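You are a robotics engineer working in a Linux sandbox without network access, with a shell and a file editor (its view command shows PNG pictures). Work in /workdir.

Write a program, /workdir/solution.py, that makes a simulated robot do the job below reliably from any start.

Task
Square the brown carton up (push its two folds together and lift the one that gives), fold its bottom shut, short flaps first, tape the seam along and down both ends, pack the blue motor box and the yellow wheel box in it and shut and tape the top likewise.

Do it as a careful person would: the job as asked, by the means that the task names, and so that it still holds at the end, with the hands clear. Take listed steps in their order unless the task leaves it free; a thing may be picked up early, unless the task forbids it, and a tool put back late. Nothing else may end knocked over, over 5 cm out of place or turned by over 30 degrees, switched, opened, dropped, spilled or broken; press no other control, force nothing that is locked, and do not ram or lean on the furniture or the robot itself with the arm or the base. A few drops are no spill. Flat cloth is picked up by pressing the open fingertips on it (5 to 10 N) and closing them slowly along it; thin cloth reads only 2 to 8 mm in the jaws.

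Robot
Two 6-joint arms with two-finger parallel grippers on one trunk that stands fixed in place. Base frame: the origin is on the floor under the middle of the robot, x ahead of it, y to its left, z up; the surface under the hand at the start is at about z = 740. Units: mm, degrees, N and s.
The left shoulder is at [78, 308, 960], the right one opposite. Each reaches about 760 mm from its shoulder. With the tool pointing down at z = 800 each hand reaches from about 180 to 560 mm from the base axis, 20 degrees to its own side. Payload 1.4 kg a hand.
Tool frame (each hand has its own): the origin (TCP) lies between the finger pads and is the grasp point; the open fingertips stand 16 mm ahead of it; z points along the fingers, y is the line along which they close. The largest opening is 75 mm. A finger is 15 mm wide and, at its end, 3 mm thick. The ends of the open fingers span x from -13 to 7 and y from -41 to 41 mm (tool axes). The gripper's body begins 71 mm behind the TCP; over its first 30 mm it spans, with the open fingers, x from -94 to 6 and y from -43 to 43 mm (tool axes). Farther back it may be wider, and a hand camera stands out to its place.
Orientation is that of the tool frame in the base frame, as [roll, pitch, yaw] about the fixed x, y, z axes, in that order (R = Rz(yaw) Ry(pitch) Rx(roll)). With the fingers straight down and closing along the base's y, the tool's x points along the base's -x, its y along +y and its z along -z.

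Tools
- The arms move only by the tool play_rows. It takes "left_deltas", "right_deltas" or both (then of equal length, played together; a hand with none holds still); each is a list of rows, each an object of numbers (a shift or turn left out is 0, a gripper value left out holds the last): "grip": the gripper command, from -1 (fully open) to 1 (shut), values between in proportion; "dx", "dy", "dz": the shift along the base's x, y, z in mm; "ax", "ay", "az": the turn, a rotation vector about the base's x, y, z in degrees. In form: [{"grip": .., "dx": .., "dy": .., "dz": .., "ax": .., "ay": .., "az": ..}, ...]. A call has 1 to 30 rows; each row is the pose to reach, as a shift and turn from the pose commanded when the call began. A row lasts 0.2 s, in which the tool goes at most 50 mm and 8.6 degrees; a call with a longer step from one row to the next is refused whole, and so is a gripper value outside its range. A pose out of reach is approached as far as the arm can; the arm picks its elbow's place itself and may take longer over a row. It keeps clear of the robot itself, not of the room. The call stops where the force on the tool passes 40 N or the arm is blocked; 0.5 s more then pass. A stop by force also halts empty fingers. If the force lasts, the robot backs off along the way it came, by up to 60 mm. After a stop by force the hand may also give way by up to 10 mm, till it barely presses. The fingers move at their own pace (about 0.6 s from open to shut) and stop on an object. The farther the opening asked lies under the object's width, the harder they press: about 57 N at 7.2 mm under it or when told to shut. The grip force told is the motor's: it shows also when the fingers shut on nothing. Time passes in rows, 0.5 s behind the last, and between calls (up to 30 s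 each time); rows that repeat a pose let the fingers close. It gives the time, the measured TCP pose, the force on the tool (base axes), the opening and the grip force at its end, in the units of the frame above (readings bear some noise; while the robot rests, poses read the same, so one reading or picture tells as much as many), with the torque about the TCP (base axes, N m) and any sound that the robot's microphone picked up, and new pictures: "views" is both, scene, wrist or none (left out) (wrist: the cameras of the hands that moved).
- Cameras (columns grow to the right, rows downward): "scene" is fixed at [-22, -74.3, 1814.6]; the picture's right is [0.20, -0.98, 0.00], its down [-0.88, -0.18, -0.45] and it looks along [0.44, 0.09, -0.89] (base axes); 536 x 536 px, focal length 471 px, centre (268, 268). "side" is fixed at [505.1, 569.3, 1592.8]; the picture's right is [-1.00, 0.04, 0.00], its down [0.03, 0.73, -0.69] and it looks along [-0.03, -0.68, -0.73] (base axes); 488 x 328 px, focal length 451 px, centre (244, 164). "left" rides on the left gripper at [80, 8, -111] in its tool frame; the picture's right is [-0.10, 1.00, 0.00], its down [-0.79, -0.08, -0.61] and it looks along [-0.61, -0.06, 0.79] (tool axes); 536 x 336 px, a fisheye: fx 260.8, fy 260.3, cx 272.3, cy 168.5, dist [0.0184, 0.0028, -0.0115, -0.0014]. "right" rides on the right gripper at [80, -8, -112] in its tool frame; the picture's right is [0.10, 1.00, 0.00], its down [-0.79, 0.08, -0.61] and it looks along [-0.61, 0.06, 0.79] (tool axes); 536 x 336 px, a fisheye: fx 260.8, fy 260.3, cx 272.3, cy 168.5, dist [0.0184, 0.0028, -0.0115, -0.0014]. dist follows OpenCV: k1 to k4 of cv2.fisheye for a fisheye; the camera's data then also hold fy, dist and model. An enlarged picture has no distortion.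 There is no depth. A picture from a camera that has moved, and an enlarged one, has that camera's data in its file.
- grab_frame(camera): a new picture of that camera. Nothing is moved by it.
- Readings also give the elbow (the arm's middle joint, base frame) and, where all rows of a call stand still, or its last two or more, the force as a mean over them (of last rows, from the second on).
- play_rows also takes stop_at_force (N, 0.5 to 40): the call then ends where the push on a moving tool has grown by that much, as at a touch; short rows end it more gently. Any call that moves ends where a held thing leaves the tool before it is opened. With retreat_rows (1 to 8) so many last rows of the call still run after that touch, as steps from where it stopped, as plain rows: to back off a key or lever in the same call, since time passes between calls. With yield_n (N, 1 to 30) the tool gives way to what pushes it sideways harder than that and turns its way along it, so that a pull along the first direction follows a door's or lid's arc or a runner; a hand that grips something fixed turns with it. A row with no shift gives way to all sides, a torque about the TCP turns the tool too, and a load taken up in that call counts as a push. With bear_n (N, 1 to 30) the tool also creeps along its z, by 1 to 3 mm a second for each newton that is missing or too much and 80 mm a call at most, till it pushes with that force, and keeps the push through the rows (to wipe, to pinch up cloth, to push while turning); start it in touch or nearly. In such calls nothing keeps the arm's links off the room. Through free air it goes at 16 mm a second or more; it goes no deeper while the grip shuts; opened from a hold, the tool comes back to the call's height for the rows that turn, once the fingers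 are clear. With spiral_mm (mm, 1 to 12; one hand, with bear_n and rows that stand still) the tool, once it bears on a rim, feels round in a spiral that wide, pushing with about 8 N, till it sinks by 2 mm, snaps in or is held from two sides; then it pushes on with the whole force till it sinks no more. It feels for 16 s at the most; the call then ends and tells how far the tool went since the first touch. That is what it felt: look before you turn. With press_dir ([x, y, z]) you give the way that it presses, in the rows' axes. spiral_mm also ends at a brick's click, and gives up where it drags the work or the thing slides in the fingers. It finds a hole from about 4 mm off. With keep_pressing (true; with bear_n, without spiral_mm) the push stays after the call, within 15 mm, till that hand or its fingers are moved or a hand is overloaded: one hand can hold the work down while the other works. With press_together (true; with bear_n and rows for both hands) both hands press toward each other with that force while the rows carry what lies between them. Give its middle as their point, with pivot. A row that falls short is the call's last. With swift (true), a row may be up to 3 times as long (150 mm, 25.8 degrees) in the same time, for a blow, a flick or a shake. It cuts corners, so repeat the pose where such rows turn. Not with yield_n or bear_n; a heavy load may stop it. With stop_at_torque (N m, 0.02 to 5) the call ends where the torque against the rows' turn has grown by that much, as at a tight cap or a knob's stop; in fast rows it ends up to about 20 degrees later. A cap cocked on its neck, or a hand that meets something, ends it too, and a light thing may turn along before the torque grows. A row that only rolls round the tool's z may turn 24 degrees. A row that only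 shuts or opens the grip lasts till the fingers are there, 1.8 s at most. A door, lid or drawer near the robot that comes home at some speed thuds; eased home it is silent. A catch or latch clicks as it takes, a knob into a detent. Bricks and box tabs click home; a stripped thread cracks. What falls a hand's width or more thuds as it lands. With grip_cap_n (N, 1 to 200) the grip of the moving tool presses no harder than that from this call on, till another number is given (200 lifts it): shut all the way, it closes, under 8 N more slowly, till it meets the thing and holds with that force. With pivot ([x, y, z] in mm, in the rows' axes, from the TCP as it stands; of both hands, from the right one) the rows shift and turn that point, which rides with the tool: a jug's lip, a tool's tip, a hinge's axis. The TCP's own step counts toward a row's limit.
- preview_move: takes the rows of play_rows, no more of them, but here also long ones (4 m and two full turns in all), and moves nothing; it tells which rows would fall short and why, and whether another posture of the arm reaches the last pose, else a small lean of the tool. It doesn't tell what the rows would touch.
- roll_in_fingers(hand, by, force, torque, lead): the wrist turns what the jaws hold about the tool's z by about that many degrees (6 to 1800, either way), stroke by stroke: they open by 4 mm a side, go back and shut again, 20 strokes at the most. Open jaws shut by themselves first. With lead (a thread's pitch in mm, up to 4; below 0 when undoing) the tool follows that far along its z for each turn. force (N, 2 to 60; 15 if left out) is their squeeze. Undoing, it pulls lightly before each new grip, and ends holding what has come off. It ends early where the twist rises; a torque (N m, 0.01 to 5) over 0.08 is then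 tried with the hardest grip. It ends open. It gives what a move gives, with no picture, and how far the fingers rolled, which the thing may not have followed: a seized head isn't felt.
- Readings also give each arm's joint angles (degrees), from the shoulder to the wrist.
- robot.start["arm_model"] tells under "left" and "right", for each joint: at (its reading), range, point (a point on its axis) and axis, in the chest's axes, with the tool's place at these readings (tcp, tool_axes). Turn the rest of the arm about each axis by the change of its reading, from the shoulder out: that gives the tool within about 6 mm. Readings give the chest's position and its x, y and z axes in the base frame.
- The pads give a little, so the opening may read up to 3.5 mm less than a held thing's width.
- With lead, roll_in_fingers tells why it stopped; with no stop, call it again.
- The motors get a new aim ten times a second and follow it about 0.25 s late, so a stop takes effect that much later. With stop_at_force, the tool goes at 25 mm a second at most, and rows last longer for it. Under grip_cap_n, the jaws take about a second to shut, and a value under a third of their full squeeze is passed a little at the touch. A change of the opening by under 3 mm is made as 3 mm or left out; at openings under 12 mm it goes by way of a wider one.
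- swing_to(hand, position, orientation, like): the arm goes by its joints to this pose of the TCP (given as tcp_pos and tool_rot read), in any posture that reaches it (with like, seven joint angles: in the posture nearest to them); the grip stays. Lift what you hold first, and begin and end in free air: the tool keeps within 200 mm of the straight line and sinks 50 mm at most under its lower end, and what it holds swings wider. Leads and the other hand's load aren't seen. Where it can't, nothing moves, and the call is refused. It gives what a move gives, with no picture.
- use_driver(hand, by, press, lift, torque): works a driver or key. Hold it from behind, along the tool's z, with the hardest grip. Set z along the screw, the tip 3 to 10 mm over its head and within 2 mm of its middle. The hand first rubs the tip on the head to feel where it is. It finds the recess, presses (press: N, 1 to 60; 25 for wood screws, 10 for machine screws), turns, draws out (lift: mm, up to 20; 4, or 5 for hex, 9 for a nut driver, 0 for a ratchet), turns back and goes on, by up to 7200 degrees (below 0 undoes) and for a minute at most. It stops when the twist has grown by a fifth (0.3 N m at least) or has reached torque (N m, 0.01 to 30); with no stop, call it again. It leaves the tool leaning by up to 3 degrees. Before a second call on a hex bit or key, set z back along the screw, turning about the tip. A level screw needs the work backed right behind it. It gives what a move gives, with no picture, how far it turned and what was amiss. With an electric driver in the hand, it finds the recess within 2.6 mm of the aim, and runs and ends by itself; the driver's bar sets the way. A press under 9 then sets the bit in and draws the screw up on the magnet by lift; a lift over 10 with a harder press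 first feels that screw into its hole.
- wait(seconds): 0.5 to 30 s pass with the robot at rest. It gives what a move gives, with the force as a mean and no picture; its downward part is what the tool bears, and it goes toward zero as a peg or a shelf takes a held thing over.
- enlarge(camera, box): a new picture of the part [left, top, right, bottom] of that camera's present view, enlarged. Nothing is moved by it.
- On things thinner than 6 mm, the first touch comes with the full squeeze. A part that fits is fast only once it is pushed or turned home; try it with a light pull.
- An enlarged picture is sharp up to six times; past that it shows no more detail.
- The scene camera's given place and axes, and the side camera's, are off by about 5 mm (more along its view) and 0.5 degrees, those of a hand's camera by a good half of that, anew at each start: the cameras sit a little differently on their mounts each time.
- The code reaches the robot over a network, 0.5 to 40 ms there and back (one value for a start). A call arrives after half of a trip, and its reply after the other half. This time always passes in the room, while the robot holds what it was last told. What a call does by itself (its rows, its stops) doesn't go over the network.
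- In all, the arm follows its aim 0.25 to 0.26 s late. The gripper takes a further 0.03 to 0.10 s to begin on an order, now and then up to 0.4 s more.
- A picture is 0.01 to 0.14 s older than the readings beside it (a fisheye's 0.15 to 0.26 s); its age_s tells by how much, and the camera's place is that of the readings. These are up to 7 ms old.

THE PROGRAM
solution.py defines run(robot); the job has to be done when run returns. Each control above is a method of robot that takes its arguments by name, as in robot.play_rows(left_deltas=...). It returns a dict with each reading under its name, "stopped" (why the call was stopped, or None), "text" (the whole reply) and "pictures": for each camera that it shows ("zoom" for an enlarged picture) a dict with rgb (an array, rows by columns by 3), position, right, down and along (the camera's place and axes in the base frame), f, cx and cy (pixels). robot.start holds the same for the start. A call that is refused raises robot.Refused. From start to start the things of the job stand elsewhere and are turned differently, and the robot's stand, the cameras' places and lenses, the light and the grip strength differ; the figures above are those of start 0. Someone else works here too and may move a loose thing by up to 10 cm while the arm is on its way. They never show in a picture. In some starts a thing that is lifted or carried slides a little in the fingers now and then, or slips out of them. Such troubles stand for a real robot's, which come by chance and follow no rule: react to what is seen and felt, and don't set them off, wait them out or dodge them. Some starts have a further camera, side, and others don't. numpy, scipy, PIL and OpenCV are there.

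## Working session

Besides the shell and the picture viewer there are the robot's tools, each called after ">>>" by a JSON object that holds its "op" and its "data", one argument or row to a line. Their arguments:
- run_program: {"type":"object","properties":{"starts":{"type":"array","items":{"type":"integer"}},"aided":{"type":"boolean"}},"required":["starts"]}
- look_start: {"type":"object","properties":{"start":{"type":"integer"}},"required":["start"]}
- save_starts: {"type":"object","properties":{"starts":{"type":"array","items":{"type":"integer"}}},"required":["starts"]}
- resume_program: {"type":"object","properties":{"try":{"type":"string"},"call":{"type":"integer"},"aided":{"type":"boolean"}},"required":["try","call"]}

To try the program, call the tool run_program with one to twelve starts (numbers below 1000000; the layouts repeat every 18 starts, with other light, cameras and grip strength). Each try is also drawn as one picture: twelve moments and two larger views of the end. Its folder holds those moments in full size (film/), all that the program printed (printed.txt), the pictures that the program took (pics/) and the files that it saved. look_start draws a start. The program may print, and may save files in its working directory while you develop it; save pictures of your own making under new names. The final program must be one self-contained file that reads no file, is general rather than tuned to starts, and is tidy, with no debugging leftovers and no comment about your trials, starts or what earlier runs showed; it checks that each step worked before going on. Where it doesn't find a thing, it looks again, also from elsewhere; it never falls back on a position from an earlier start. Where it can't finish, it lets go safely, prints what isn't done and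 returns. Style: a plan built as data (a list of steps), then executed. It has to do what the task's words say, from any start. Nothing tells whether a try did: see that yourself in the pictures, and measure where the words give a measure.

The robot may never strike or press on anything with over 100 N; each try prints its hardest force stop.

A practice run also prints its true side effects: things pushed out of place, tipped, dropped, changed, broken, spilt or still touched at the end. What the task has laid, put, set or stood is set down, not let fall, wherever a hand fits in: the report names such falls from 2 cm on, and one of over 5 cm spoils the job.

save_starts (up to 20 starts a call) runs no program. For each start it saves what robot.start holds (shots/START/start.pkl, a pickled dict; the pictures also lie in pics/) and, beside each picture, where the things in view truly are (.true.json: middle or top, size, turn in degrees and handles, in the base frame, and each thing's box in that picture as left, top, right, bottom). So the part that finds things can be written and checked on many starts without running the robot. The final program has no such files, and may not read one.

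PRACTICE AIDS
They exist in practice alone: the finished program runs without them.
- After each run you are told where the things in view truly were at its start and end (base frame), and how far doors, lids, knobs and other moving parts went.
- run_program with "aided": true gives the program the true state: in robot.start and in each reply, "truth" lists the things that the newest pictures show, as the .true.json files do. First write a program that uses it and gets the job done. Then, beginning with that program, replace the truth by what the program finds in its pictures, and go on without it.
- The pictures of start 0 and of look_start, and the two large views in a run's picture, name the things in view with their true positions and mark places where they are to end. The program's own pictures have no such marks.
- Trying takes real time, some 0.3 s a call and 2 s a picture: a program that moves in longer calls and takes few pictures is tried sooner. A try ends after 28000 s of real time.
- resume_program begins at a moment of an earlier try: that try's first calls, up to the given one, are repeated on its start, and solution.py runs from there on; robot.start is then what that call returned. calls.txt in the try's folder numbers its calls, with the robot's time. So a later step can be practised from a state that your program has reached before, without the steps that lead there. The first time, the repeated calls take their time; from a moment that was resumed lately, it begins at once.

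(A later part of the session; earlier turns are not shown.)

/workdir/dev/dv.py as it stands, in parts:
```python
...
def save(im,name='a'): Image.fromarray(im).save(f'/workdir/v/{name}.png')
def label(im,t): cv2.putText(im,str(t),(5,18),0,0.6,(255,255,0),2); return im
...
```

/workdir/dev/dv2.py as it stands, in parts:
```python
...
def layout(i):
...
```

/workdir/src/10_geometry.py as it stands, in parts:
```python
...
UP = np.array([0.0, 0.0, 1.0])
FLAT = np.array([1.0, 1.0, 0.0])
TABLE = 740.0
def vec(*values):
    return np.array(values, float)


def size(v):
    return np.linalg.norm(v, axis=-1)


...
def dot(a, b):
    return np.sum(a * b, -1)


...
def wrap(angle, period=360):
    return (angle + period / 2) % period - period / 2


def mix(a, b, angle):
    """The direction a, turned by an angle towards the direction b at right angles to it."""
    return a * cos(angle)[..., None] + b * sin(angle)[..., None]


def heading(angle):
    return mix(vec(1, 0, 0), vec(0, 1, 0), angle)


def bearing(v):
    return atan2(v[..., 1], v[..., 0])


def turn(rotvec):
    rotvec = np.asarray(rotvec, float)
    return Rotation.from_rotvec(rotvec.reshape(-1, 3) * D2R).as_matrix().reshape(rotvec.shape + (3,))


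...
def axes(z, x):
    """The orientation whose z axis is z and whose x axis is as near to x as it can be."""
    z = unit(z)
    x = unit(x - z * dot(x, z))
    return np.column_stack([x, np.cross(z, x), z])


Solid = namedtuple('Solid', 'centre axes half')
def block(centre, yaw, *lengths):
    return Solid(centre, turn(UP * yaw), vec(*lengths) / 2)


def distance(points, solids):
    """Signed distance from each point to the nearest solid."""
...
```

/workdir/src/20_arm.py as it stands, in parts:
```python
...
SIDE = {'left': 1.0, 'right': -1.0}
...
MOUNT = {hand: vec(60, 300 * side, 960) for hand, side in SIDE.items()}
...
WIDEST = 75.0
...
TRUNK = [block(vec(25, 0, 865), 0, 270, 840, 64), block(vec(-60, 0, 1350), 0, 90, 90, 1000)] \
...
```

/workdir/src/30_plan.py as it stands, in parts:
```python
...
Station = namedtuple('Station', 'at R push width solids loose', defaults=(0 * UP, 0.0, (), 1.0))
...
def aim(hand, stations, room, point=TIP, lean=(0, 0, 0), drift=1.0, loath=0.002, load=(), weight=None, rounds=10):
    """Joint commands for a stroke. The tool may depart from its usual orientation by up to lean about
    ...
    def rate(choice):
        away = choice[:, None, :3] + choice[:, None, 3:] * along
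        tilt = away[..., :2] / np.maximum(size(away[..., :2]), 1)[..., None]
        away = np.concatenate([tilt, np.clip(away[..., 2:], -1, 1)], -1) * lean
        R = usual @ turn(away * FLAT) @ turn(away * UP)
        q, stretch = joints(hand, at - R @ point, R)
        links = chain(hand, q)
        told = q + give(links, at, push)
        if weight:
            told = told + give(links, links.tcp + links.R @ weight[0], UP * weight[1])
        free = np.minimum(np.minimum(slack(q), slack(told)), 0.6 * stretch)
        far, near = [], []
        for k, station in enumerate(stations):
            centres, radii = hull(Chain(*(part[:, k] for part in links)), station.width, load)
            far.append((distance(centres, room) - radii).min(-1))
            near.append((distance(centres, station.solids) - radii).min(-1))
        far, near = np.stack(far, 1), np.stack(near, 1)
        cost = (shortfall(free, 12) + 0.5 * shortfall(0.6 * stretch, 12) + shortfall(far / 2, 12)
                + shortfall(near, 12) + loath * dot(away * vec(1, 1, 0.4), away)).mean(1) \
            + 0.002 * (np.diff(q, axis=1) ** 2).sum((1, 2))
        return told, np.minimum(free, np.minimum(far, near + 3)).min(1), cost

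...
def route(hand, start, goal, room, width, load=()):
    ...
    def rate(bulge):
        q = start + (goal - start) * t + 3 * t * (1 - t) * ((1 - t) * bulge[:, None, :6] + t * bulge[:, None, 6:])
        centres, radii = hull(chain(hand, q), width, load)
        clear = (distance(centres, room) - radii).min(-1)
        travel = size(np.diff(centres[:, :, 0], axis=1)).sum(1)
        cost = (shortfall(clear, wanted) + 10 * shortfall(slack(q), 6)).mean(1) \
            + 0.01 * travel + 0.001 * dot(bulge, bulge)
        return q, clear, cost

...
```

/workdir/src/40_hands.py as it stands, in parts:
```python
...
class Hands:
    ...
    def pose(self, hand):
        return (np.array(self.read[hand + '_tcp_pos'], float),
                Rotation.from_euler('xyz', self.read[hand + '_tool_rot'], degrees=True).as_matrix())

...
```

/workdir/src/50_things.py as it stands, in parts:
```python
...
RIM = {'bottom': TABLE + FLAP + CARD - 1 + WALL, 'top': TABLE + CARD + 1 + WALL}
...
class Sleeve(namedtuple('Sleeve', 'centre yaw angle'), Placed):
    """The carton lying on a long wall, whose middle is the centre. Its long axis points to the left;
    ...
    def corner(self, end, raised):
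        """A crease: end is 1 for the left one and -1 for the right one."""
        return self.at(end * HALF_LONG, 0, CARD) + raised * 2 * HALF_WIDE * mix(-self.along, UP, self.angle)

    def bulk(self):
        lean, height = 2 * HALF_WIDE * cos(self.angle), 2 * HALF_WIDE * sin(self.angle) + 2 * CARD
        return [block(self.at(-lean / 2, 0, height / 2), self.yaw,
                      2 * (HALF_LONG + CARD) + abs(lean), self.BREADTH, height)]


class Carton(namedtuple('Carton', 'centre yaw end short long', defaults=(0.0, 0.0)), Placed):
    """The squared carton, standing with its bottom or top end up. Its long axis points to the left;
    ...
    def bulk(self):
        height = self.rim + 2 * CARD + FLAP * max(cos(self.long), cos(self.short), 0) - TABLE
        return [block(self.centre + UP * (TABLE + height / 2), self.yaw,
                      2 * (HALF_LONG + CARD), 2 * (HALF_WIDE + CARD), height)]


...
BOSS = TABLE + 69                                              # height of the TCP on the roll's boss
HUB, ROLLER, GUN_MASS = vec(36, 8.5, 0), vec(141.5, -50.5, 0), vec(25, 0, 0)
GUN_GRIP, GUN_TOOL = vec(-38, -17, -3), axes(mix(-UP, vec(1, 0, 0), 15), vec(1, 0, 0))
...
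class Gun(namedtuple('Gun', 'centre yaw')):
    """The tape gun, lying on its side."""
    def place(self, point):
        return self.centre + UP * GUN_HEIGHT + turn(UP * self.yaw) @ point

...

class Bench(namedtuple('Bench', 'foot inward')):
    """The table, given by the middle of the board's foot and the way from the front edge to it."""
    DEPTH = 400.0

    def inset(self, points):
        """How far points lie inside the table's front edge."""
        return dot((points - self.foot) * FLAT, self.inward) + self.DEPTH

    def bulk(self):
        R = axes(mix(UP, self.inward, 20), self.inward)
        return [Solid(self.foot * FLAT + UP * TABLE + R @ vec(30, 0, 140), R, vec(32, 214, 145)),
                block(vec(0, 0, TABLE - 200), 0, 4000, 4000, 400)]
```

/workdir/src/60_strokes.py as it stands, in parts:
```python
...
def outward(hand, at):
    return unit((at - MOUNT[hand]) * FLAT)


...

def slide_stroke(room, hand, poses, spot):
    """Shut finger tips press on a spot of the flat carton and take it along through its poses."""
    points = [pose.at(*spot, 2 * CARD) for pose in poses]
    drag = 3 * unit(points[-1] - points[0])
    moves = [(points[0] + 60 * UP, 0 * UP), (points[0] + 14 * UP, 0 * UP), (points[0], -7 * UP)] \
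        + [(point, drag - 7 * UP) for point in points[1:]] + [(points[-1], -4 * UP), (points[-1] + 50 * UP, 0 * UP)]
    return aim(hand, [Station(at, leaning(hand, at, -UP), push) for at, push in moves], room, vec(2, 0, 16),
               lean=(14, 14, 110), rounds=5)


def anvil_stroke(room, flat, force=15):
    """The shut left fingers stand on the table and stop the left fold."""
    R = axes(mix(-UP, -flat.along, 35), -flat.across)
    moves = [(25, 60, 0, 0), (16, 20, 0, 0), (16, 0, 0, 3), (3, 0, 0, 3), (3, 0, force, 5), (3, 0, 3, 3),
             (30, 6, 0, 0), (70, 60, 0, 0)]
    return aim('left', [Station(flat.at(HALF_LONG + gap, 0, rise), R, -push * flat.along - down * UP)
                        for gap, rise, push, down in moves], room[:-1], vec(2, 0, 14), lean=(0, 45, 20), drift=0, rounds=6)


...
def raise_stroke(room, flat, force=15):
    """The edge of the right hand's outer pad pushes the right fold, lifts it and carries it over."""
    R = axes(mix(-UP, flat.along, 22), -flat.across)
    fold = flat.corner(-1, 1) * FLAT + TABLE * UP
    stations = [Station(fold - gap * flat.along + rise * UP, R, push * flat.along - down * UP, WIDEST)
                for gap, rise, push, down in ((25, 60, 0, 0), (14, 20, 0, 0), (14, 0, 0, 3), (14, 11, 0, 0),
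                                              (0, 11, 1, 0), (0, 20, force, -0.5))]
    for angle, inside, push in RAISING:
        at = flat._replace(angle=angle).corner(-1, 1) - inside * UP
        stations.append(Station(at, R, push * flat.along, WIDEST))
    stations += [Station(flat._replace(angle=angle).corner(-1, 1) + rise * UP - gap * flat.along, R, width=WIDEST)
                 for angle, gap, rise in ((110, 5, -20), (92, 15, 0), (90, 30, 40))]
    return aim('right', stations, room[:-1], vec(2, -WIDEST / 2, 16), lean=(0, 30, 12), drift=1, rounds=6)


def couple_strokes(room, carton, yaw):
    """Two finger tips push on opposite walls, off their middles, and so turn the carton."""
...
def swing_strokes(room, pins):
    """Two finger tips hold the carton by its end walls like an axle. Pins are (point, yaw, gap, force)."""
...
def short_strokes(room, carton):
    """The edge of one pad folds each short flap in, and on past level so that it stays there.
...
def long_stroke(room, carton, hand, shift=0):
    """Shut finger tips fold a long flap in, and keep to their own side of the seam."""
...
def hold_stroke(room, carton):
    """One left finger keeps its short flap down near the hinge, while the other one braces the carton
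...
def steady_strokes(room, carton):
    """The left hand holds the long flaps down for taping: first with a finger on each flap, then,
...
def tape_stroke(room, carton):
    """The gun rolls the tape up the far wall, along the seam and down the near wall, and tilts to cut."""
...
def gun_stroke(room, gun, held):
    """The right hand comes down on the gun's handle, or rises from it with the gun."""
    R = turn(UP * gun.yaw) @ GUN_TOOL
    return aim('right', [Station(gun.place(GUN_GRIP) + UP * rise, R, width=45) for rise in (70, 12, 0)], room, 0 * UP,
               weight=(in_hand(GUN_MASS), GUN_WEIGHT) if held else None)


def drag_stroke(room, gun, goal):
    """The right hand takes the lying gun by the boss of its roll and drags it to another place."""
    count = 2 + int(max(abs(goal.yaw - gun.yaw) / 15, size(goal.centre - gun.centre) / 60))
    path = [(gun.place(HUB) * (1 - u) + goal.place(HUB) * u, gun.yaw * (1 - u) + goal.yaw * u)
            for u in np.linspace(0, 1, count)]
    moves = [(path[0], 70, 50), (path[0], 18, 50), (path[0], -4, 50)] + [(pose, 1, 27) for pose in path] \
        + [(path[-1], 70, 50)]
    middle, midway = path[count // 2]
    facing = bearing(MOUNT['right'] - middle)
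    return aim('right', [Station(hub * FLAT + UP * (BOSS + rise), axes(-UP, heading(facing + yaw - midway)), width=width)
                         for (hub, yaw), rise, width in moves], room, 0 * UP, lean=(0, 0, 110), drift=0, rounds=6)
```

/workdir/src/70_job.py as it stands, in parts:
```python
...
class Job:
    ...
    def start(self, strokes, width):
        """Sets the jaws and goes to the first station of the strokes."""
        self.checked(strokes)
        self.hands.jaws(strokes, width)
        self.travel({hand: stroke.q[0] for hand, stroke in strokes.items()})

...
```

```bash
cd /workdir; cat > dev/maps.py <<'E'
exec(open('/workdir/dev/dv2.py').read())
def mc(*ss): return min(s.margin for s in ss),sum(s.cost for s in ss)
def best(f,yaws):
    r=[(f(y),y) for y in yaws]; (m,c),y=min(r,key=lambda t:t[0][1]); return f'{y:3d}:{m:3.0f}/{c:<4.0f}'
def pins(C,yaw):
    P=C+UP*836; return [(P+UP*30,yaw,50,0),(P,yaw,0,5),(P*FLAT+UP*905,yaw,0,5),(P*FLAT+UP*950,yaw,0,5)]
i=int(sys.argv[1]); b,f,g,bx=layout(i); room=TRUNK+b.bulk()
for x,y in eval(sys.argv[2]):
    W=vec(x,y,0); o=f'{i} {x},{y} in{b.inset(W):4.0f}'
    o+=' open '+best(lambda a:mc(anvil_stroke(room,Sleeve(W+heading(a)*60,a,2)),raise_stroke(room,Sleeve(W+heading(a)*60,a,2))),(55,70,85,100))
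    o+=' pin '+best(lambda a:mc(*swing_strokes(room,pins(W,a)).values()),(70,77,84,91))
    o+=' sh '+best(lambda a:mc(*short_strokes(room,Carton(W,a,'bottom')).values()),(75,90,105,120))
    def tp(a):
        cb,ct=Carton(W,a,'bottom'),Carton(W,a,'top')
        return mc(tape_stroke(room,cb),tape_stroke(room,ct))
    o+=' tape '+best(tp,range(110,181,5)); a=int(o.split()[-1].split(':')[0]) if ':' in o.split()[-1] else int(o.split()[-2].split(':')[0])
    cb,ct=Carton(W,a,'bottom'),Carton(W,a,'top')
    o+=' steady %3.0f/%-4.0f'%mc(*steady_strokes(room,cb),*steady_strokes(room,ct),hold_stroke(room,ct))
    o+=' long %3.0f/%-4.0f'%mc(long_stroke(room,cb,'left'),long_stroke(room,cb,'right'),long_stroke(room,ct,'left',60),long_stroke(room,ct,'right',80))
    o+=' cpl %3.0f/%-4.0f'%mc(*couple_strokes(room,cb._replace(yaw=90),a).values(),*couple_strokes(room,ct._replace(yaw=90),a).values())
    print(o,flush=True)
E
(time python3 dev/maps.py 1 "[(480,-180),(510,-150),(510,-190),(540,-120),(540,-160),(540,-200),(570,-130)]"; python3 dev/maps.py 0 "[(470,-70),(470,-110),(500,-40),(500,-80),(440,-110)]";python3 dev/maps.py 14 "[(400,-30),(430,-10),(430,-50),(460,0)]" ) > /tmp/a.txt 2>&1 &
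(python3 dev/maps.py 4 "[(340,0),(370,0),(400,0),(430,0),(370,60),(400,60),(400,-60),(370,-60)]"; python3 dev/maps.py 3 "[(400,0),(430,0),(430,-40),(460,0)]"; python3 dev/maps.py 7 "[(430,0),(460,0),(490,0),(460,-40)]" ) > /tmp/b.txt 2>&1; wait; cat /tmp/a.txt /tmp/b.txt
```

```text
1 480,-180 in  73 open  85: 13/3    pin  70:  8/10   sh 105: -1/141  tape 110: 31/19   steady -16/2892 long -42/7556 cpl  12/16  
1 510,-150 in  76 open  85: 13/3    pin  77: 10/8    sh 105: -2/159  tape 110: 33/17   steady -28/12789 long -53/15969 cpl  12/17  
1 510,-190 in 102 open  85: 12/3    pin  70:  8/12   sh 120: -8/403  tape 110: 33/18   steady -34/22986 long -54/20419 cpl  11/19  
1 540,-120 in  78 open  85: 12/4    pin  77:  8/12   sh 105: -3/195  tape 115: 33/15   steady -25/9107 long -50/13419 cpl  11/18  
1 540,-160 in 105 open  85: 12/3    pin  77: 10/9    sh 120:-10/507  tape 110: 33/16   steady -46/50741 long -54/28588 cpl  11/18  
1 540,-200 in 131 open  85: 12/4    pin  70:  9/20   sh 120:-21/1601 tape 110: 33/17   steady -52/70937 long -60/32932 cpl  11/23  
1 570,-130 in 107 open  85: 12/4    pin  77:  7/14   sh 105:-12/675  tape 115: 33/15   steady -43/41568 long -51/26597 cpl  10/21  

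real	0m22.747s
user	0m22.158s
sys	0m0.460s
0 470,-70 in  96 open  85: 21/3    pin  84: 11/8    sh  90:  1/64   tape 120: 32/17   steady  16/4    long  -9/613  cpl  12/17  
0 470,-110 in 123 open  85: 14/3    pin  77: 10/9    sh  90:  0/80   tape 115: 30/18   steady  12/4    long -15/1369 cpl  11/15  
0 500,-40 in  98 open 100: 12/4    pin  84: 11/11   sh  90:  1/75   tape 125: 33/15   steady  18/4    long  -5/472  cpl  11/22  
0 500,-80 in 125 open  85: 14/4    pin  84: 10/12   sh  90:  0/86   tape 120: 33/16   steady  13/4    long -13/1225 cpl  11/20  
0 440,-110 in 101 open  85: 13/3    pin  77: 11/8    sh  90:  1/63   tape 115: 26/19   steady  16/4    long  -6/554  cpl  12/14  
14 400,-30 in 121 open  85: 24/4    pin  77: 11/10   sh  90:  2/53   tape 115:  9/23   steady  15/5    long -11/1245 cpl  12/17  
14 430,-10 in 128 open  85: 23/4    pin  84: 10/9    sh  90:  2/53   tape 125: 21/17   steady  25/4    long   1/112  cpl  11/23  
14 430,-50 in 156 open  85: 22/4    pin  77: 10/13   sh  90:  2/54   tape 120: 26/18   steady  24/4    long   2/111  cpl   9/24  
14 460,0 in 142 open  85: 20/5    pin  84: 10/10   sh  90:  2/55   tape 130: 33/16   steady  25/4    long   4/67   cpl  10/24  
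4 340,0 in 194 open 100: 15/5    pin  91: 11/10   sh 105:  2/55   tape 125:-18/114  steady  26/6    long   4/72   cpl   9/40  
4 370,0 in 224 open 100: 16/4    pin  84: 11/8    sh  75:  2/55   tape 115:-18/103  steady  13/5    long -20/3700 cpl  10/20  
4 400,0 in 254 open 100: 18/4    pin  84: 11/8    sh 105:  2/54   tape 115:  4/27   steady  13/5    long -19/4239 cpl  12/15  
4 430,0 in 284 open 100: 22/4    pin  84: 11/7    sh  90:  2/53   tape 120: 13/20   steady  20/5    long -11/1188 cpl  10/23  
4 370,60 in 226 open 100: 25/5    pin  91: 11/7    sh 105:  2/54   tape 140:-18/114  steady  27/6    long   9/31   cpl   7/55  
4 400,60 in 256 open 100: 24/4    pin  91: 11/7    sh  90:  2/54   tape 130:-16/77   steady  13/5    long -11/882  cpl  10/35  
4 400,-60 in 252 open  85: 19/4    pin  84: 11/7    sh  90:  2/53   tape 110: 17/22   steady  24/4    long -13/1727 cpl  12/13  
4 370,-60 in 222 open  85: 21/4    pin  91: 11/7    sh  90:  2/53   tape 110: -9/52   steady  15/5    long -10/1130 cpl  12/13  
3 400,0 in 167 open 100: 16/4    pin  84: 11/8    sh 105:  2/54   tape 115:  4/27   steady  13/5    long -19/4239 cpl  12/15  
3 430,0 in 197 open 100: 18/4    pin  84: 11/7    sh  90:  2/53   tape 125: 21/17   steady  24/4    long  -2/208  cpl  12/23  
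3 430,-40 in 197 open 100: 12/4    pin  91: 10/7    sh  90:  2/53   tape 125: 21/18   steady  25/4    long   4/65   cpl  12/20  
3 460,0 in 227 open 100: 15/4    pin  91: 11/8    sh  90:  2/55   tape 130: 33/16   steady  25/4    long   4/67   cpl  11/23  
7 430,0 in  97 open 100: 18/4    pin  84: 11/7    sh  90:  2/53   tape 125: 21/17   steady  24/4    long  -2/208  cpl  12/23  
7 460,0 in 127 open 100: 15/4    pin  91: 11/8    sh  90:  2/55   tape 130: 33/16   steady  25/4    long   4/67   cpl  11/22  
7 490,0 in 157 open 100: 13/4    pin  91: 11/8    sh  75:  1/72   tape 130: 33/15   steady  25/4    long   4/95   cpl  11/22  
7 460,-40 in 127 open 100: 14/4    pin  91: 10/7    sh  90:  2/58   tape 125: 33/17   steady  25/4    long   4/89   cpl  12/21  
```

```bash
cd /workdir; cat > dev/maps2.py <<'E'
exec(open('/workdir/dev/dv2.py').read())
def mc(*ss): return min(s.margin for s in ss),sum(s.cost for s in ss)
i=int(sys.argv[1]); b,f,g,bx=layout(i); room=TRUNK+b.bulk()
for x,y in eval(sys.argv[2]):
    W=vec(x,y,0); o=f'{i} {x},{y} in{b.inset(W):4.0f} L{bearing(MOUNT["left"]-W):4.0f} '
    for a in range(125,176,10):
        cb,ct=Carton(W,a,'bottom'),Carton(W,a,'top')
        o+=f'|{a}: t%3.0f'%mc(tape_stroke(room,cb),tape_stroke(room,ct))[0]
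        o+=' s%3.0f'%mc(*steady_strokes(room,cb),*steady_strokes(room,ct),hold_stroke(room,ct))[0]
        o+=' l%3.0f'%mc(long_stroke(room,cb,'left',30),long_stroke(room,ct,'left',60))[0]
        o+=' r%3.0f'%mc(long_stroke(room,cb,'right',30),long_stroke(room,ct,'right',80))[0]
    print(o,flush=True)
E
(python3 dev/maps2.py 1 "[(480,-180),(510,-150),(510,-190),(540,-120),(540,-160),(570,-130)]"; python3 dev/maps2.py 0 "[(470,-70),(470,-110),(500,-40),(500,-80)]";python3 dev/maps2.py 14 "[(400,-30),(430,-10),(430,-50),(460,0)]" ) > /tmp/a.txt 2>&1 &
(python3 dev/maps2.py 4 "[(370,0),(400,0),(430,0),(400,60),(400,-60),(430,-60)]"; python3 dev/maps2.py 3 "[(400,0),(430,0),(430,-40),(460,0)]"; python3 dev/maps2.py 7 "[(460,0),(490,0),(460,-40)]" ) > /tmp/b.txt 2>&1; wait; cat /tmp/a.txt /tmp/b.txt
```

```text
1 480,-180 in  73 L 131 |125: t 29 s 14 l  4 r 11|135: t 19 s 23 l  8 r 12|145: t  6 s 35 l 10 r 13|155: t-42 s 30 l 11 r 13|165: t-41 s 18 l 11 r 13|175: t-66 s  1 l 12 r 13
1 510,-150 in  76 L 135 |125: t 33 s 13 l  1 r 12|135: t 28 s 21 l  8 r 12|145: t  9 s 33 l  9 r 12|155: t-15 s 33 l 10 r 13|165: t-42 s 25 l 11 r 13|175: t-73 s  9 l 12 r 13
1 510,-190 in 102 L 133 |125: t 32 s 10 l -2 r 11|135: t 20 s 15 l  7 r 12|145: t  3 s 25 l  9 r 13|155: t-39 s 18 l 10 r 13|165: t-51 s  6 l 11 r 13|175: t-84 s-10 l 11 r 13
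1 540,-120 in  78 L 139 |125: t 33 s  7 l -8 r 12|135: t 21 s 16 l  6 r 12|145: t -9 s 26 l  9 r 12|155: t-27 s 34 l 10 r 12|165: t-53 s 29 l 11 r 13|175: t-83 s 15 l 12 r 13
1 540,-160 in 105 L 136 |125: t 33 s  0 l -9 r 12|135: t 16 s 14 l  5 r 12|145: t -9 s 21 l  8 r 12|155: t-32 s 22 l  9 r 13|165: t-60 s 11 l 11 r 13|175: t-92 s -8 l 11 r 13
1 570,-130 in 107 L 140 |125: t 27 s-11 l-13 r 12|135: t  4 s 12 l  4 r 12|145: t-20 s 17 l  7 r 12|155: t-44 s 23 l  9 r 12|165: t-71 s 15 l 10 r 13|175: t-102 s  1 l 11 r 12
0 470,-70 in  96 L 138 |125: t 33 s 24 l  6 r 12|135: t 33 s 30 l 10 r 11|145: t 28 s 37 l 11 r 12|155: t 13 s 46 l 12 r 12|165: t-11 s 49 l 13 r 13|175: t-42 s 44 l 13 r 13
0 470,-110 in 123 L 135 |125: t 33 s 21 l  6 r 11|135: t 31 s 32 l  9 r 11|145: t 20 s 41 l 11 r 12|155: t  7 s 47 l 12 r 12|165: t-34 s 44 l 13 r 13|175: t-43 s 34 l 12 r 13
0 500,-40 in  98 L 142 |125: t 33 s 18 l  2 r 12|135: t 33 s 27 l  8 r 12|145: t 21 s 33 l 10 r 12|155: t -9 s 41 l 12 r 12|165: t-26 s 48 l 12 r 12|175: t-52 s 46 l 13 r 13
0 500,-80 in 125 L 139 |125: t 33 s 15 l  3 r 12|135: t 33 s 28 l  9 r 12|145: t 21 s 37 l 10 r 12|155: t -9 s 46 l 11 r 12|165: t-28 s 45 l 13 r 13|175: t-55 s 38 l 13 r 13
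14 400,-30 in 121 L 136 |125: t -9 s 25 l  5 r 12|135: t-18 s 29 l 11 r 11|145: t-18 s 35 l 12 r 11|155: t-18 s 35 l 13 r 12|165: t-12 s 21 l 13 r 12|175: t-21 s  9 l 13 r 13
14 430,-10 in 128 L 140 |125: t 21 s 25 l  4 r 12|135: t  9 s 27 l 10 r 11|145: t  4 s 32 l 12 r 12|155: t  7 s 40 l 13 r 12|165: t 11 s 40 l 13 r 12|175: t-14 s 24 l 13 r 13
14 430,-50 in 156 L 137 |125: t 21 s 25 l  6 r 12|135: t  9 s 29 l 11 r 11|145: t  4 s 37 l 12 r 12|155: t  7 s 45 l 12 r 12|165: t  6 s 37 l 13 r 13|175: t-36 s 24 l 13 r 13
14 460,0 in 142 L 143 |125: t 32 s 23 l  3 r 12|135: t 33 s 26 l  9 r 12|145: t 28 s 31 l 11 r 12|155: t 18 s 38 l 12 r 12|165: t -9 s 47 l 13 r 12|175: t-31 s 41 l 13 r 13
4 370,0 in 224 L 136 |125: t-18 s 25 l  7 r 12|135: t-18 s 27 l 11 r 12|145: t-18 s 32 l 12 r 10|155: t-18 s 17 l 12 r 11|165: t-28 s  5 l 12 r 12|175: t-36 s  4 l 13 r 13
4 400,0 in 254 L 139 |125: t -9 s 24 l  4 r 12|135: t-18 s 27 l 10 r 11|145: t-23 s 32 l 12 r 11|155: t-43 s 37 l 13 r 12|165: t-56 s 21 l 13 r 12|175: t-64 s  9 l 13 r 13
4 430,0 in 284 L 141 |125: t -2 s 24 l  4 r 12|135: t-29 s 26 l 10 r 11|145: t-51 s 31 l 12 r 12|155: t-71 s 39 l 12 r 12|165: t-84 s 40 l 13 r 12|175: t-87 s 24 l 13 r 13
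4 400,60 in 256 L 145 |125: t-16 s 12 l-11 r 12|135: t-18 s 23 l  6 r 12|145: t-25 s 28 l 11 r 12|155: t-44 s 31 l 12 r 12|165: t-58 s 21 l 13 r 12|175: t-66 s  9 l 13 r 12
4 400,-60 in 252 L 133 |125: t -9 s 26 l  9 r 11|135: t-18 s 31 l 12 r 10|145: t-21 s 39 l 12 r 11|155: t-41 s 33 l 13 r 12|165: t-54 s 21 l 13 r 13|175: t-62 s  9 l 13 r 13
4 430,-60 in 282 L 136 |125: t  0 s 26 l  8 r 12|135: t-27 s 30 l 11 r 11|145: t-50 s 38 l 12 r 11|155: t-69 s 47 l 13 r 12|165: t-82 s 37 l 13 r 13|175: t-87 s 24 l 13 r 13
3 400,0 in 167 L 139 |125: t -9 s 24 l  4 r 12|135: t-18 s 27 l 10 r 11|145: t-18 s 32 l 12 r 11|155: t-18 s 37 l 13 r 12|165: t-12 s 21 l 13 r 12|175: t  2 s  9 l 13 r 13
3 430,0 in 197 L 141 |125: t 21 s 24 l  4 r 12|135: t  9 s 26 l 10 r 11|145: t  4 s 31 l 12 r 12|155: t  7 s 39 l 12 r 12|165: t -4 s 40 l 13 r 12|175: t-14 s 24 l 13 r 13
3 430,-40 in 197 L 137 |125: t 21 s 25 l  6 r 12|135: t  9 s 29 l 11 r 11|145: t  4 s 36 l 12 r 12|155: t  7 s 45 l 13 r 12|165: t -4 s 38 l 13 r 13|175: t-27 s 24 l 13 r 13
3 460,0 in 227 L 143 |125: t 32 s 23 l  3 r 12|135: t 20 s 26 l  9 r 12|145: t -2 s 31 l 11 r 12|155: t-20 s 38 l 12 r 12|165: t-33 s 47 l 13 r 12|175: t-36 s 41 l 13 r 13
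7 460,0 in 127 L 143 |125: t 32 s 23 l  3 r 12|135: t 33 s 26 l  9 r 12|145: t 28 s 31 l 11 r 12|155: t 18 s 38 l 12 r 12|165: t -9 s 47 l 13 r 12|175: t-31 s 41 l 13 r 13
7 490,0 in 157 L 145 |125: t 33 s 17 l -8 r 12|135: t 33 s 26 l  8 r 12|145: t 25 s 31 l 11 r 12|155: t  2 s 37 l 12 r 12|165: t-22 s 48 l 13 r 12|175: t-47 s 47 l 13 r 13
7 460,-40 in 127 L 140 |125: t 33 s 25 l  6 r 12|135: t 33 s 28 l 10 r 12|145: t 28 s 35 l 12 r 12|155: t 19 s 43 l 13 r 12|165: t -9 s 49 l 13 r 12|175: t-30 s 44 l 13 r 13
```

```bash
cd /workdir; cat > /tmp/t.py <<'E'
exec(open('/workdir/dev/dv2.py').read())
b,f,g,bx=layout(9); room=TRUNK+b.bulk()[1:]
def pins(C,yaw):
    P=C+UP*829; return [(P+UP*30,yaw,50,0),(P,yaw,0,5),(P*FLAT+UP*950,yaw,0,5)]
for x,y in eval(sys.argv[1]):
    o=f'{x},{y} '
    for a in range(55,111,8):
        s=swing_strokes(room,pins(vec(x,y,0),a)); o+=f"|{a}: {s['left'].margin:3.0f} {s['right'].margin:3.0f}"
    print(o,flush=True)
E
python3 /tmp/t.py "[(340,0),(380,0),(380,90),(420,0),(420,90),(420,-90),(460,0),(460,90)]" > /tmp/a.txt & python3 /tmp/t.py "[(460,-90),(460,-170),(500,0),(500,90),(500,-90),(500,-170),(540,-60),(540,-130),(570,-110)]" > /tmp/b.txt; wait; cat /tmp/a.txt /tmp/b.txt
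```

```text
340,0 |55: -31 -26|63: -13   1|71:  -0  11|79:  12  11|87:  12  11|95:  11  12|103:  11  11
380,0 |55: -47  -8|63: -24  12|71:  -4  12|79:  11  12|87:  12  11|95:  11  12|103:  12   7
380,90 |55: -51  -5|63: -41   4|71: -22  12|79: -11  17|87:  -1  12|95:  12  12|103:  12  11
420,0 |55: -54   3|63: -43  12|71: -13  12|79:   9  12|87:  12  11|95:  11  12|103:  12   6
420,90 |55: -60   3|63: -49  11|71: -34  17|79: -15  17|87:  -0  12|95:  12  12|103:  12  11
420,-90 |55: -42  13|63: -20  11|71:  10  11|79:  11  12|87:  12  11|95:  12  -3|103:  21 -19
460,0 |55: -56  11|63: -48  20|71: -30  12|79:   9  12|87:  11  11|95:  11  11|103:  12  -1
460,90 |55: -67  10|63: -57  14|71: -46  22|79: -24  18|87:  -2  12|95:  11  11|103:  11  11
460,-90 |55: -56  12|63: -30  12|71:  10  11|79:  11  12|87:  12  10|95:  12  -8|103:  21 -31
460,-170 |55: -50  11|63:   6  11|71:  10  12|79:  12   5|87:  15 -11|95:  24 -30|103:  27 -49
500,0 |55: -72  15|63: -52  20|71: -36  12|79:   2  12|87:  11  11|95:  11  11|103:  12 -12
500,90 |55: -78  12|63: -64  22|71: -52  29|79: -41  18|87:  -7  12|95:  11  11|103:  11   9
500,-90 |55: -73  16|63: -45  12|71:   5  11|79:  10  11|87:  13  10|95:  12 -15|103:  21 -43
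500,-170 |55: -75  12|63:   0  11|71:   8  12|79:  12   7|87:  14 -17|95:  24 -45|103:  33 -55
540,-60 |55: -96  24|63: -65  13|71: -30  12|79:   7  11|87:  11  11|95:  12 -10|103:  17 -39
540,-130 |55: -99  12|63: -58  12|71:   6  11|79:  10  11|87:  12  -6|95:  18 -40|103:  28 -51
570,-110 |55: -116  16|63: -80  12|71:   1  11|79:   8  11|87:  12   6|95:  15 -35|103:  25 -56
```

```bash
cd /workdir; cat > /tmp/t.py <<'E'
exec(open('/workdir/dev/dv2.py').read())
def grasp(room,box,hand,flip,pitch,offset):
    R = turn(UP * (box.yaw + flip)) @ axes(-UP, vec(1, 0, 0)) @ turn(vec(0, pitch, 0))
    at = box.centre + UP * (TABLE + box.lengths[2] - 8-pitch*0) + heading(box.yaw + flip) * offset
    stations = [Station(at - R[:, 2] * back + UP * rise, R, width=WIDEST, solids=box.bulk()) for back, rise in ((50, 40), (35, 0), (0, 0), (0, 15), (20, 70))]
    return aim(hand, stations, room, 0 * UP, lean=(25, 0, 25), drift=0, loath=0.03, rounds=4)
for i in eval(sys.argv[1]):
    b,f,g,bx=layout(i)
    for k,x in bx.items():
        room=TRUNK+b.bulk()+[s for o in bx.values() if o is not x for s in o.bulk()]
        o=f'{i} {k[:4]} {x.centre[:2]}'
        for h in SIDE:
            rad=x.centre-MOUNT[h]; flip=0 if dot(x.along,rad)<0 else 180
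            o+=f' |{h[0]} r{size(rad*FLAT):.0f} a{wrap(x.yaw-bearing(rad),180):4.0f}:'
            for p in (0,-15,-30,-45,-55,-65):
                o+=' %4.0f'%max(grasp(room,x,h,fl,p*sg,off*sg).margin for fl,sg in((flip,1),(flip+180,-1)) for off in (15,))
        print(o,flush=True)
E
python3 /tmp/t.py "0,1,2,5,6,8" > /tmp/a.txt & python3 /tmp/t.py "10,11,12,14,15,16" > /tmp/b.txt; wait; cat /tmp/a.txt /tmp/b.txt
```

```text
0 blue [668. -21.] |l r688 a -15:  -53  -23  -15    6    7   -0 |r r669 a -68:  -12   -8    4    8    7   -3
0 yell [592.  81.] |l r575 a  69:   12   12   12   12   12   -4 |r r654 a  11:  -39  -19   -9   14   12   -4
1 blue [625. -92.] |l r688 a  27:  -42  -13   -8    9   12    3 |r r602 a -28:   -8   -2   11   12   12    3
1 yell [694.  45.] |l r683 a  82:  -21  -18  -16  -13  -18  -16 |r r722 a  31:  -55  -26   -8   -8    3  -12
2 blue [653. -31.] |l r679 a  69:  -17   -8   -4    7   10    4 |r r651 a  16:  -35  -17   -8   12   12    3
2 yell [446. -22.] |l r503 a -54:   12   14   14   13   12   -4 |r r476 a  50:   12   13   13   13   12   -4
5 blue [675.  42.] |l r667 a -12:  -45  -21  -13   12   12    3 |r r704 a -64:  -29  -17   -8   -8    7    4
5 yell [ 694. -146.] |l r775 a -72:  -71  -61  -52  -46  -44  -39 |r r652 a  59:   -8    7    9   11   11   -5
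6 blue [ 684. -140.] |l r764 a  33:  -78  -47  -24  -11  -16   -8 |r r644 a -16:  -31  -15   -8   12   12    3
6 yell [595. -11.] |l r619 a  56:    8   10   11   12   13   -4 |r r608 a  -2:  -26  -24   11   14   12   -4
8 blue [642. -71.] |l r690 a   8:  -62  -29  -20    2   12    3 |r r625 a -46:   -0    7   10   12   12    1
8 yell [ 535. -119.] |l r633 a  -4:  -36  -23   -8   14   12   -4 |r r508 a -66:   12   13   14   14   12   -4
10 blue [629. -71.] |l r679 a -21:  -43  -17  -10   10   12    3 |r r613 a -76:   11   12   11   11   11    4
10 yell [393.  88.] |l r395 a -12:   14   13   14   14   12   -4 |r r511 a  87:   13   12   12   12   11   -5
11 blue [506.   4.] |l r535 a  69:   12   12   12   12   12    3 |r r540 a   1:  -25    7   12   12   12    3
11 yell [434.  81.] |l r433 a  22:   14   14   14   14   12   -4 |r r534 a -54:   11   12   14   14   12   -4
12 blue [595.  54.] |l r589 a -10:  -20  -13   12   12   12    2 |r r642 a -68:    0    5    7    8   10    2
12 yell [549. -30.] |l r590 a -24:  -11    4   13   13   12   -4 |r r559 a -87:   12   12   11   11   12   -4
14 blue [461. -76.] |l r550 a  79:   12   12   11   11   11    1 |r r459 a   7:   12   12   12   12   12    3
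14 yell [556.  36.] |l r562 a -35:    1   11   14   14   12   -4 |r r599 a  83:   11   11   11   10   10   -4
15 blue [746. -37.] |l r764 a  37:  -75  -46  -25  -12  -16   -8 |r r735 a -10:  -85  -47  -25  -20   -8    3
15 yell [548. 136.] |l r515 a -55:   12   13   14   13   12   -4 |r r654 a  64:   -8    5   10   10   11   -4
16 blue [709. -88.] |l r756 a  61:  -60  -43  -29  -24  -21  -14 |r r683 a  12:  -53  -24  -16    6   12    3
16 yell [697.  83.] |l r673 a -70:  -12   -8    1    8   11   -4 |r r743 a  60:  -52  -34  -22  -18  -20  -12
```

```bash
cd /workdir; python3 - <<'E'
p='src/50_things.py'; s=open(p).read()
a=s.index('class Bench')
s=s[:a]+'''class Bench(namedtuple('Bench', 'foot inward')):
    """The table, given by the middle of the board's foot and the way from the front edge to it."""
    BOARD, DEPTH, LENGTH = 400.0, 600.0, 1200.0

    def inset(self, points):
        """How far points lie behind the table's front edge."""
        return dot((points - self.foot) * FLAT, self.inward) + self.BOARD

    def margin(self, points):
        """How far points lie from the nearest edge of the table."""
        aside = np.abs(dot(points - self.foot, np.cross(UP, self.inward)))
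        return np.minimum(np.minimum(self.inset(points), self.DEPTH - self.inset(points)), self.LENGTH / 2 - aside)

    def bulk(self):
        R = axes(mix(UP, self.inward, 20), self.inward)
        behind = self.foot + self.inward * (self.DEPTH - self.BOARD + 110)
        return [Solid(self.foot + UP * TABLE + R @ vec(30, 0, 140), R, vec(32, 214, 145)),
                block(behind + UP * 1000, bearing(self.inward), 200, 3000, 2000)]


TABLE_TOP = block(vec(0, 0, TABLE - 200), 0, 4000, 4000, 400)


'''
open(p,'w').write(s)
p='src/60_strokes.py'; s=open(p).read()
s=s.replace("room[:-1], vec(2, 0, 14), lean=(0, 45, 20), drift=0, rounds=6)","room, vec(2, 0, 14), lean=(0, 45, 20), drift=0, rounds=6)")
s=s.replace("room[:-1], vec(2, -WIDEST / 2, 16)","room, vec(2, -WIDEST / 2, 16)")
open(p,'w').write(s)
p='src/30_plan.py'; s=open(p).read()
s=s.replace("""            far.append((distance(centres, room) - radii).min(-1))
""","""            above = centres[..., 2] - radii - TABLE + 24 * (radii < 11)
            far.append(np.minimum(distance(centres, room) - radii, above + 8).min(-1))
""")
s=s.replace("""        clear = (distance(centres, room) - radii).min(-1)
""","""        clear = (np.minimum(distance(centres, room), centres[..., 2] - TABLE) - radii).min(-1)
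""")
open(p,'w').write(s)
p='src/50_things.py'; s=open(p).read()
s=s.replace("TABLE_TOP = block(vec(0, 0, TABLE - 200), 0, 4000, 4000, 400)\n\n\n","")
open(p,'w').write(s)
E
cat > src/65_places.py <<'E'
# ------------------------------------------------------------------------------------------- places
# Where the work is done, chosen so that both arms reach it and have room.

def radius(hand, at):
    return size((at - MOUNT[hand]) * FLAT)


def over(value, limit):
    return np.maximum(value - limit, 0) ** 2


def grid(centre, reach, step):
    offsets = np.arange(-reach, reach + 1, step)
    return centre * FLAT + np.array([(x, y, 0) for x in offsets for y in offsets])


def outline(solids):
    """Points all over the floor plan of some blocks."""
    spread = np.array([(x, y, 0) for x in np.linspace(-1, 1, 7) for y in np.linspace(-1, 1, 5)])
    return np.vstack([centre + (spread * half) @ R.T for centre, R, half in solids])


def square_yaw(at):
    """The yaw at which the two ends of the carton are equally well within reach."""
    return bearing(outward('left', at) + outward('right', at)) + 88


def work_place(room, bench):
    """The centre at which the carton is to stand, and its yaw for taping."""
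    spots = grid(vec(480, -70, 0), 150, 15)
    rough = 0.06 * over(135, bench.inset(spots)) + 0.006 * over(radius('left', spots), 490) \
        + 0.006 * over(radius('right', spots), 480) + 0.05 * over(455, spots[:, 0]) + 0.002 * over(bench.inset(spots), 200)
    options = []
    for k in np.argsort(rough)[:24]:
        for skew in (-18, -10, -3, 4):
            yaw = bearing(MOUNT['left'] - spots[k]) + skew
            strokes = [tape_stroke(room, Carton(spots[k], yaw, end)) for end in RIM]
            options.append((rough[k] + sum(stroke.cost for stroke in strokes) + 0.08 * (skew - 2) ** 2, k, yaw))
    _, k, yaw = min(options)
    return spots[k], yaw


def opening_place(room, bench, work, flat):
    """Where the flat carton is to lie while it is squared up and lifted."""
    options = []
    for centre in grid(work + vec(0, 45, 0), 105, 15):
        for skew in (-8, -4, 0, 4):
            sleeve = flat._replace(centre=centre, yaw=square_yaw(centre) + skew)
            left, right = sleeve.corner(1, 0), sleeve.corner(-1, 1)
            cost = 0.1 * skew ** 2 + 0.0006 * size(centre - work) ** 2 + 0.0002 * size(centre - flat.centre) ** 2 \
                + 0.05 * over(60, bench.inset(left)) + 0.05 * over(105, bench.inset(centre)) \
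                + 0.01 * over(radius('left', left), 590) + 0.02 * over(330, radius('right', right)) \
                + 0.02 * over(400, centre[0]) + 0.1 * over(30, distance(outline(sleeve.bulk()), room).min()) \
                + 0.02 * over(110, distance(right + 40 * UP, room))
            options.append((cost, len(options), sleeve))
    return min((cost + anvil_stroke(room, sleeve).cost + raise_stroke(room, sleeve).cost, k, sleeve)
               for cost, k, sleeve in sorted(options)[:24:3])[2]


def gun_place(room, bench, work, gun):
    """A place near the gun's own at which it lies so that the right hand can pick it up for taping."""
    options = []
    for hub in grid(gun.place(HUB), 160, 40):
        for skew in (65, 80, 95, 110):
            yaw = bearing(hub - MOUNT['right']) + skew
            goal = Gun(hub - turn(UP * yaw) @ HUB, yaw)
            way = outline([solid for pose in between(gun, goal) for solid in pose.bulk()])
            cost = 0.0004 * size(hub - gun.place(HUB) * FLAT) ** 2 + 0.002 * (yaw - gun.yaw) ** 2 \
                + 0.05 * over(90, bench.margin(hub)) + 0.1 * over(25, distance(way, room).min()) \
                + 0.02 * over(240, size((outline(goal.bulk()) - work) * FLAT).min()) \
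                + 0.01 * over(290, radius('right', goal.place(GUN_GRIP))) + 0.01 * over(radius('right', hub), 430)
            options.append((cost, len(options), goal))
    options = [(cost + gun_stroke(room, goal, False).cost, k, goal) for cost, k, goal in sorted(options)[:60]]
    return min((cost + drag_stroke(room, gun, goal).cost, k, goal) for cost, k, goal in sorted(options)[:8])[2]


E
python3 - <<'E'
p='/workdir/src/60_strokes.py'; s=open(p).read()
a=s.index('def drag_stroke')
s=s[:a]+'''def drag_stroke(room, gun, goal):
    """The right hand takes the lying gun by the boss of its roll and drags it to another place."""
    path = between(gun, goal)
    moves = [(gun, 70, 50), (gun, 18, 50), (gun, -4, 50)] + [(pose, 1, 27) for pose in path] + [(goal, 70, 50)]
    midway = path[len(path) // 2]
    facing = bearing(MOUNT['right'] - midway.place(HUB)) - midway.yaw
    return aim('right', [Station(pose.place(HUB) * FLAT + UP * (BOSS + rise), axes(-UP, heading(facing + pose.yaw)),
                                 width=width) for pose, rise, width in moves],
               room, 0 * UP, lean=(0, 0, 110), drift=0, rounds=6)


'''
s=s.replace('''def slide_stroke(''','''def between(start, goal):
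    """The poses of a thing on its way over the table."""
    count = 2 + int(max(abs(goal.yaw - start.yaw) / 15, size(goal.centre - start.centre) / 60))
    return [start._replace(centre=start.centre * (1 - u) + goal.centre * u, yaw=start.yaw * (1 - u) + goal.yaw * u)
            for u in np.linspace(0, 1, count)]


def slide_stroke(''')
open(p,'w').write(s)
E
cat > dev/places.py <<'E'
exec(open('/workdir/dev/dv2.py').read())
def px(p): return np.stack([(500-p[...,1])/4,(900-p[...,0])/4],-1).astype(np.int32)
def draw(im,solids,col,t=1):
    for c,R,h in solids:
        P=c+(np.array([(a,b,k) for a in(-1,1) for b in(-1,1) for k in (-1,1)])*h)@R.T
        cv2.polylines(im,[cv2.convexHull(px(P))],True,col,t)
def base(b):
    im=np.full((260,350,3),40,np.uint8); t=np.cross(UP,b.inward)
    cv2.fillConvexPoly(im,px(np.array([b.foot+b.inward*u+t*v for u,v in((-400,-600),(200,-600),(200,600),(-400,600))])),(110,110,110))
    draw(im,TRUNK,(0,0,0),2); draw(im,b.bulk()[:1],(255,255,255),2)
    cv2.circle(im,tuple(px(MOUNT['right'])),540//4,(0,120,0),1)
    return im
if __name__=='__main__':
  for i in eval(sys.argv[1]):
    b,f,g,bx=layout(i); room=TRUNK+b.bulk(); t=time.time()
    W,psi=work_place(room,b); t1=time.time(); o=opening_place(room+g.bulk(),b,W,f); t2=time.time(); G=gun_place(room,b,W,g)
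    print(i,'W',W[:2],round(psi),'in',round(b.inset(W)),'tape',[round(tape_stroke(room,Carton(W,psi,e)).margin) for e in RIM],'open',o.centre[:2],round(o.yaw),round(anvil_stroke(room,o).margin),round(raise_stroke(room+g.bulk(),o).margin),'gun',G.centre[:2],round(G.yaw),round(gun_stroke(room,G,0).margin),round(drag_stroke(room,g,G).margin),'t %.1f %.1f %.1f'%(t1-t,t2-t1,time.time()-t2),flush=True)
    im=base(b); draw(im,f.bulk(),(150,100,50)); draw(im,o.bulk(),(255,170,80),2); draw(im,g.bulk(),(150,0,0)); draw(im,G.bulk(),(255,60,60),2)
    draw(im,Carton(W,psi,'top').bulk(),(0,255,255))
    for x,c in zip(bx.values(),((60,90,255),(255,255,0))): draw(im,x.bulk(),c,2)
    pickle.dump((label(im,i),tuple(W),psi,tuple(o),tuple(G)),open(f'/tmp/pl{i}.pkl','wb'))
E
python3 dev/places.py "range(9)" > /tmp/a.txt & python3 dev/places.py "range(9,18)" > /tmp/b.txt; wait; cat /tmp/a.txt /tmp/b.txt; python3 -c "
exec(open('/workdir/dev/dv2.py').read())
save(grid([pickle.load(open(f'/tmp/pl{i}.pkl','rb'))[0] for i in range(18)],5))"
```

```text
Traceback (most recent call last):
Traceback (most recent call last):
  File "/workdir/dev/places.py", line 16, in <module>
    W,psi=work_place(room,b); t1=time.time(); o=opening_place(room+g.bulk(),b,W,f); t2=time.time(); G=gun_place(room,b,W,g)
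          ~~~~~~~~~~^^^^^^^^
  File "/workdir/src/65_places.py", line 30, in work_place
    spots = grid(vec(480, -70, 0), 150, 15)
  File "<string>", line 16, in grid
cv2.error: OpenCV(4.12.0) :-1: error: (-5:Bad argument) in function 'resize'
> Overload resolution failed:
>  - Can't parse 'dsize'. Input argument doesn't provide sequence protocol
>  - Can't parse 'dsize'. Input argument doesn't provide sequence protocol

  File "/workdir/dev/places.py", line 16, in <module>
    W,psi=work_place(room,b); t1=time.time(); o=opening_place(room+g.bulk(),b,W,f); t2=time.time(); G=gun_place(room,b,W,g)
          ~~~~~~~~~~^^^^^^^^
  File "/workdir/src/65_places.py", line 30, in work_place
    spots = grid(vec(480, -70, 0), 150, 15)
  File "<string>", line 16, in grid
cv2.error: OpenCV(4.12.0) :-1: error: (-5:Bad argument) in function 'resize'
> Overload resolution failed:
>  - Can't parse 'dsize'. Input argument doesn't provide sequence protocol
>  - Can't parse 'dsize'. Input argument doesn't provide sequence protocol

Traceback (most recent call last):
  File "<string>", line 3, in <module>
    save(grid([pickle.load(open(f'/tmp/pl{i}.pkl','rb'))[0] for i in range(18)],5))
                           ~~~~^^^^^^^^^^^^^^^^^^^^^^^^
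FileNotFoundError: [Errno 2] No such file or directory: '/tmp/pl0.pkl'
```

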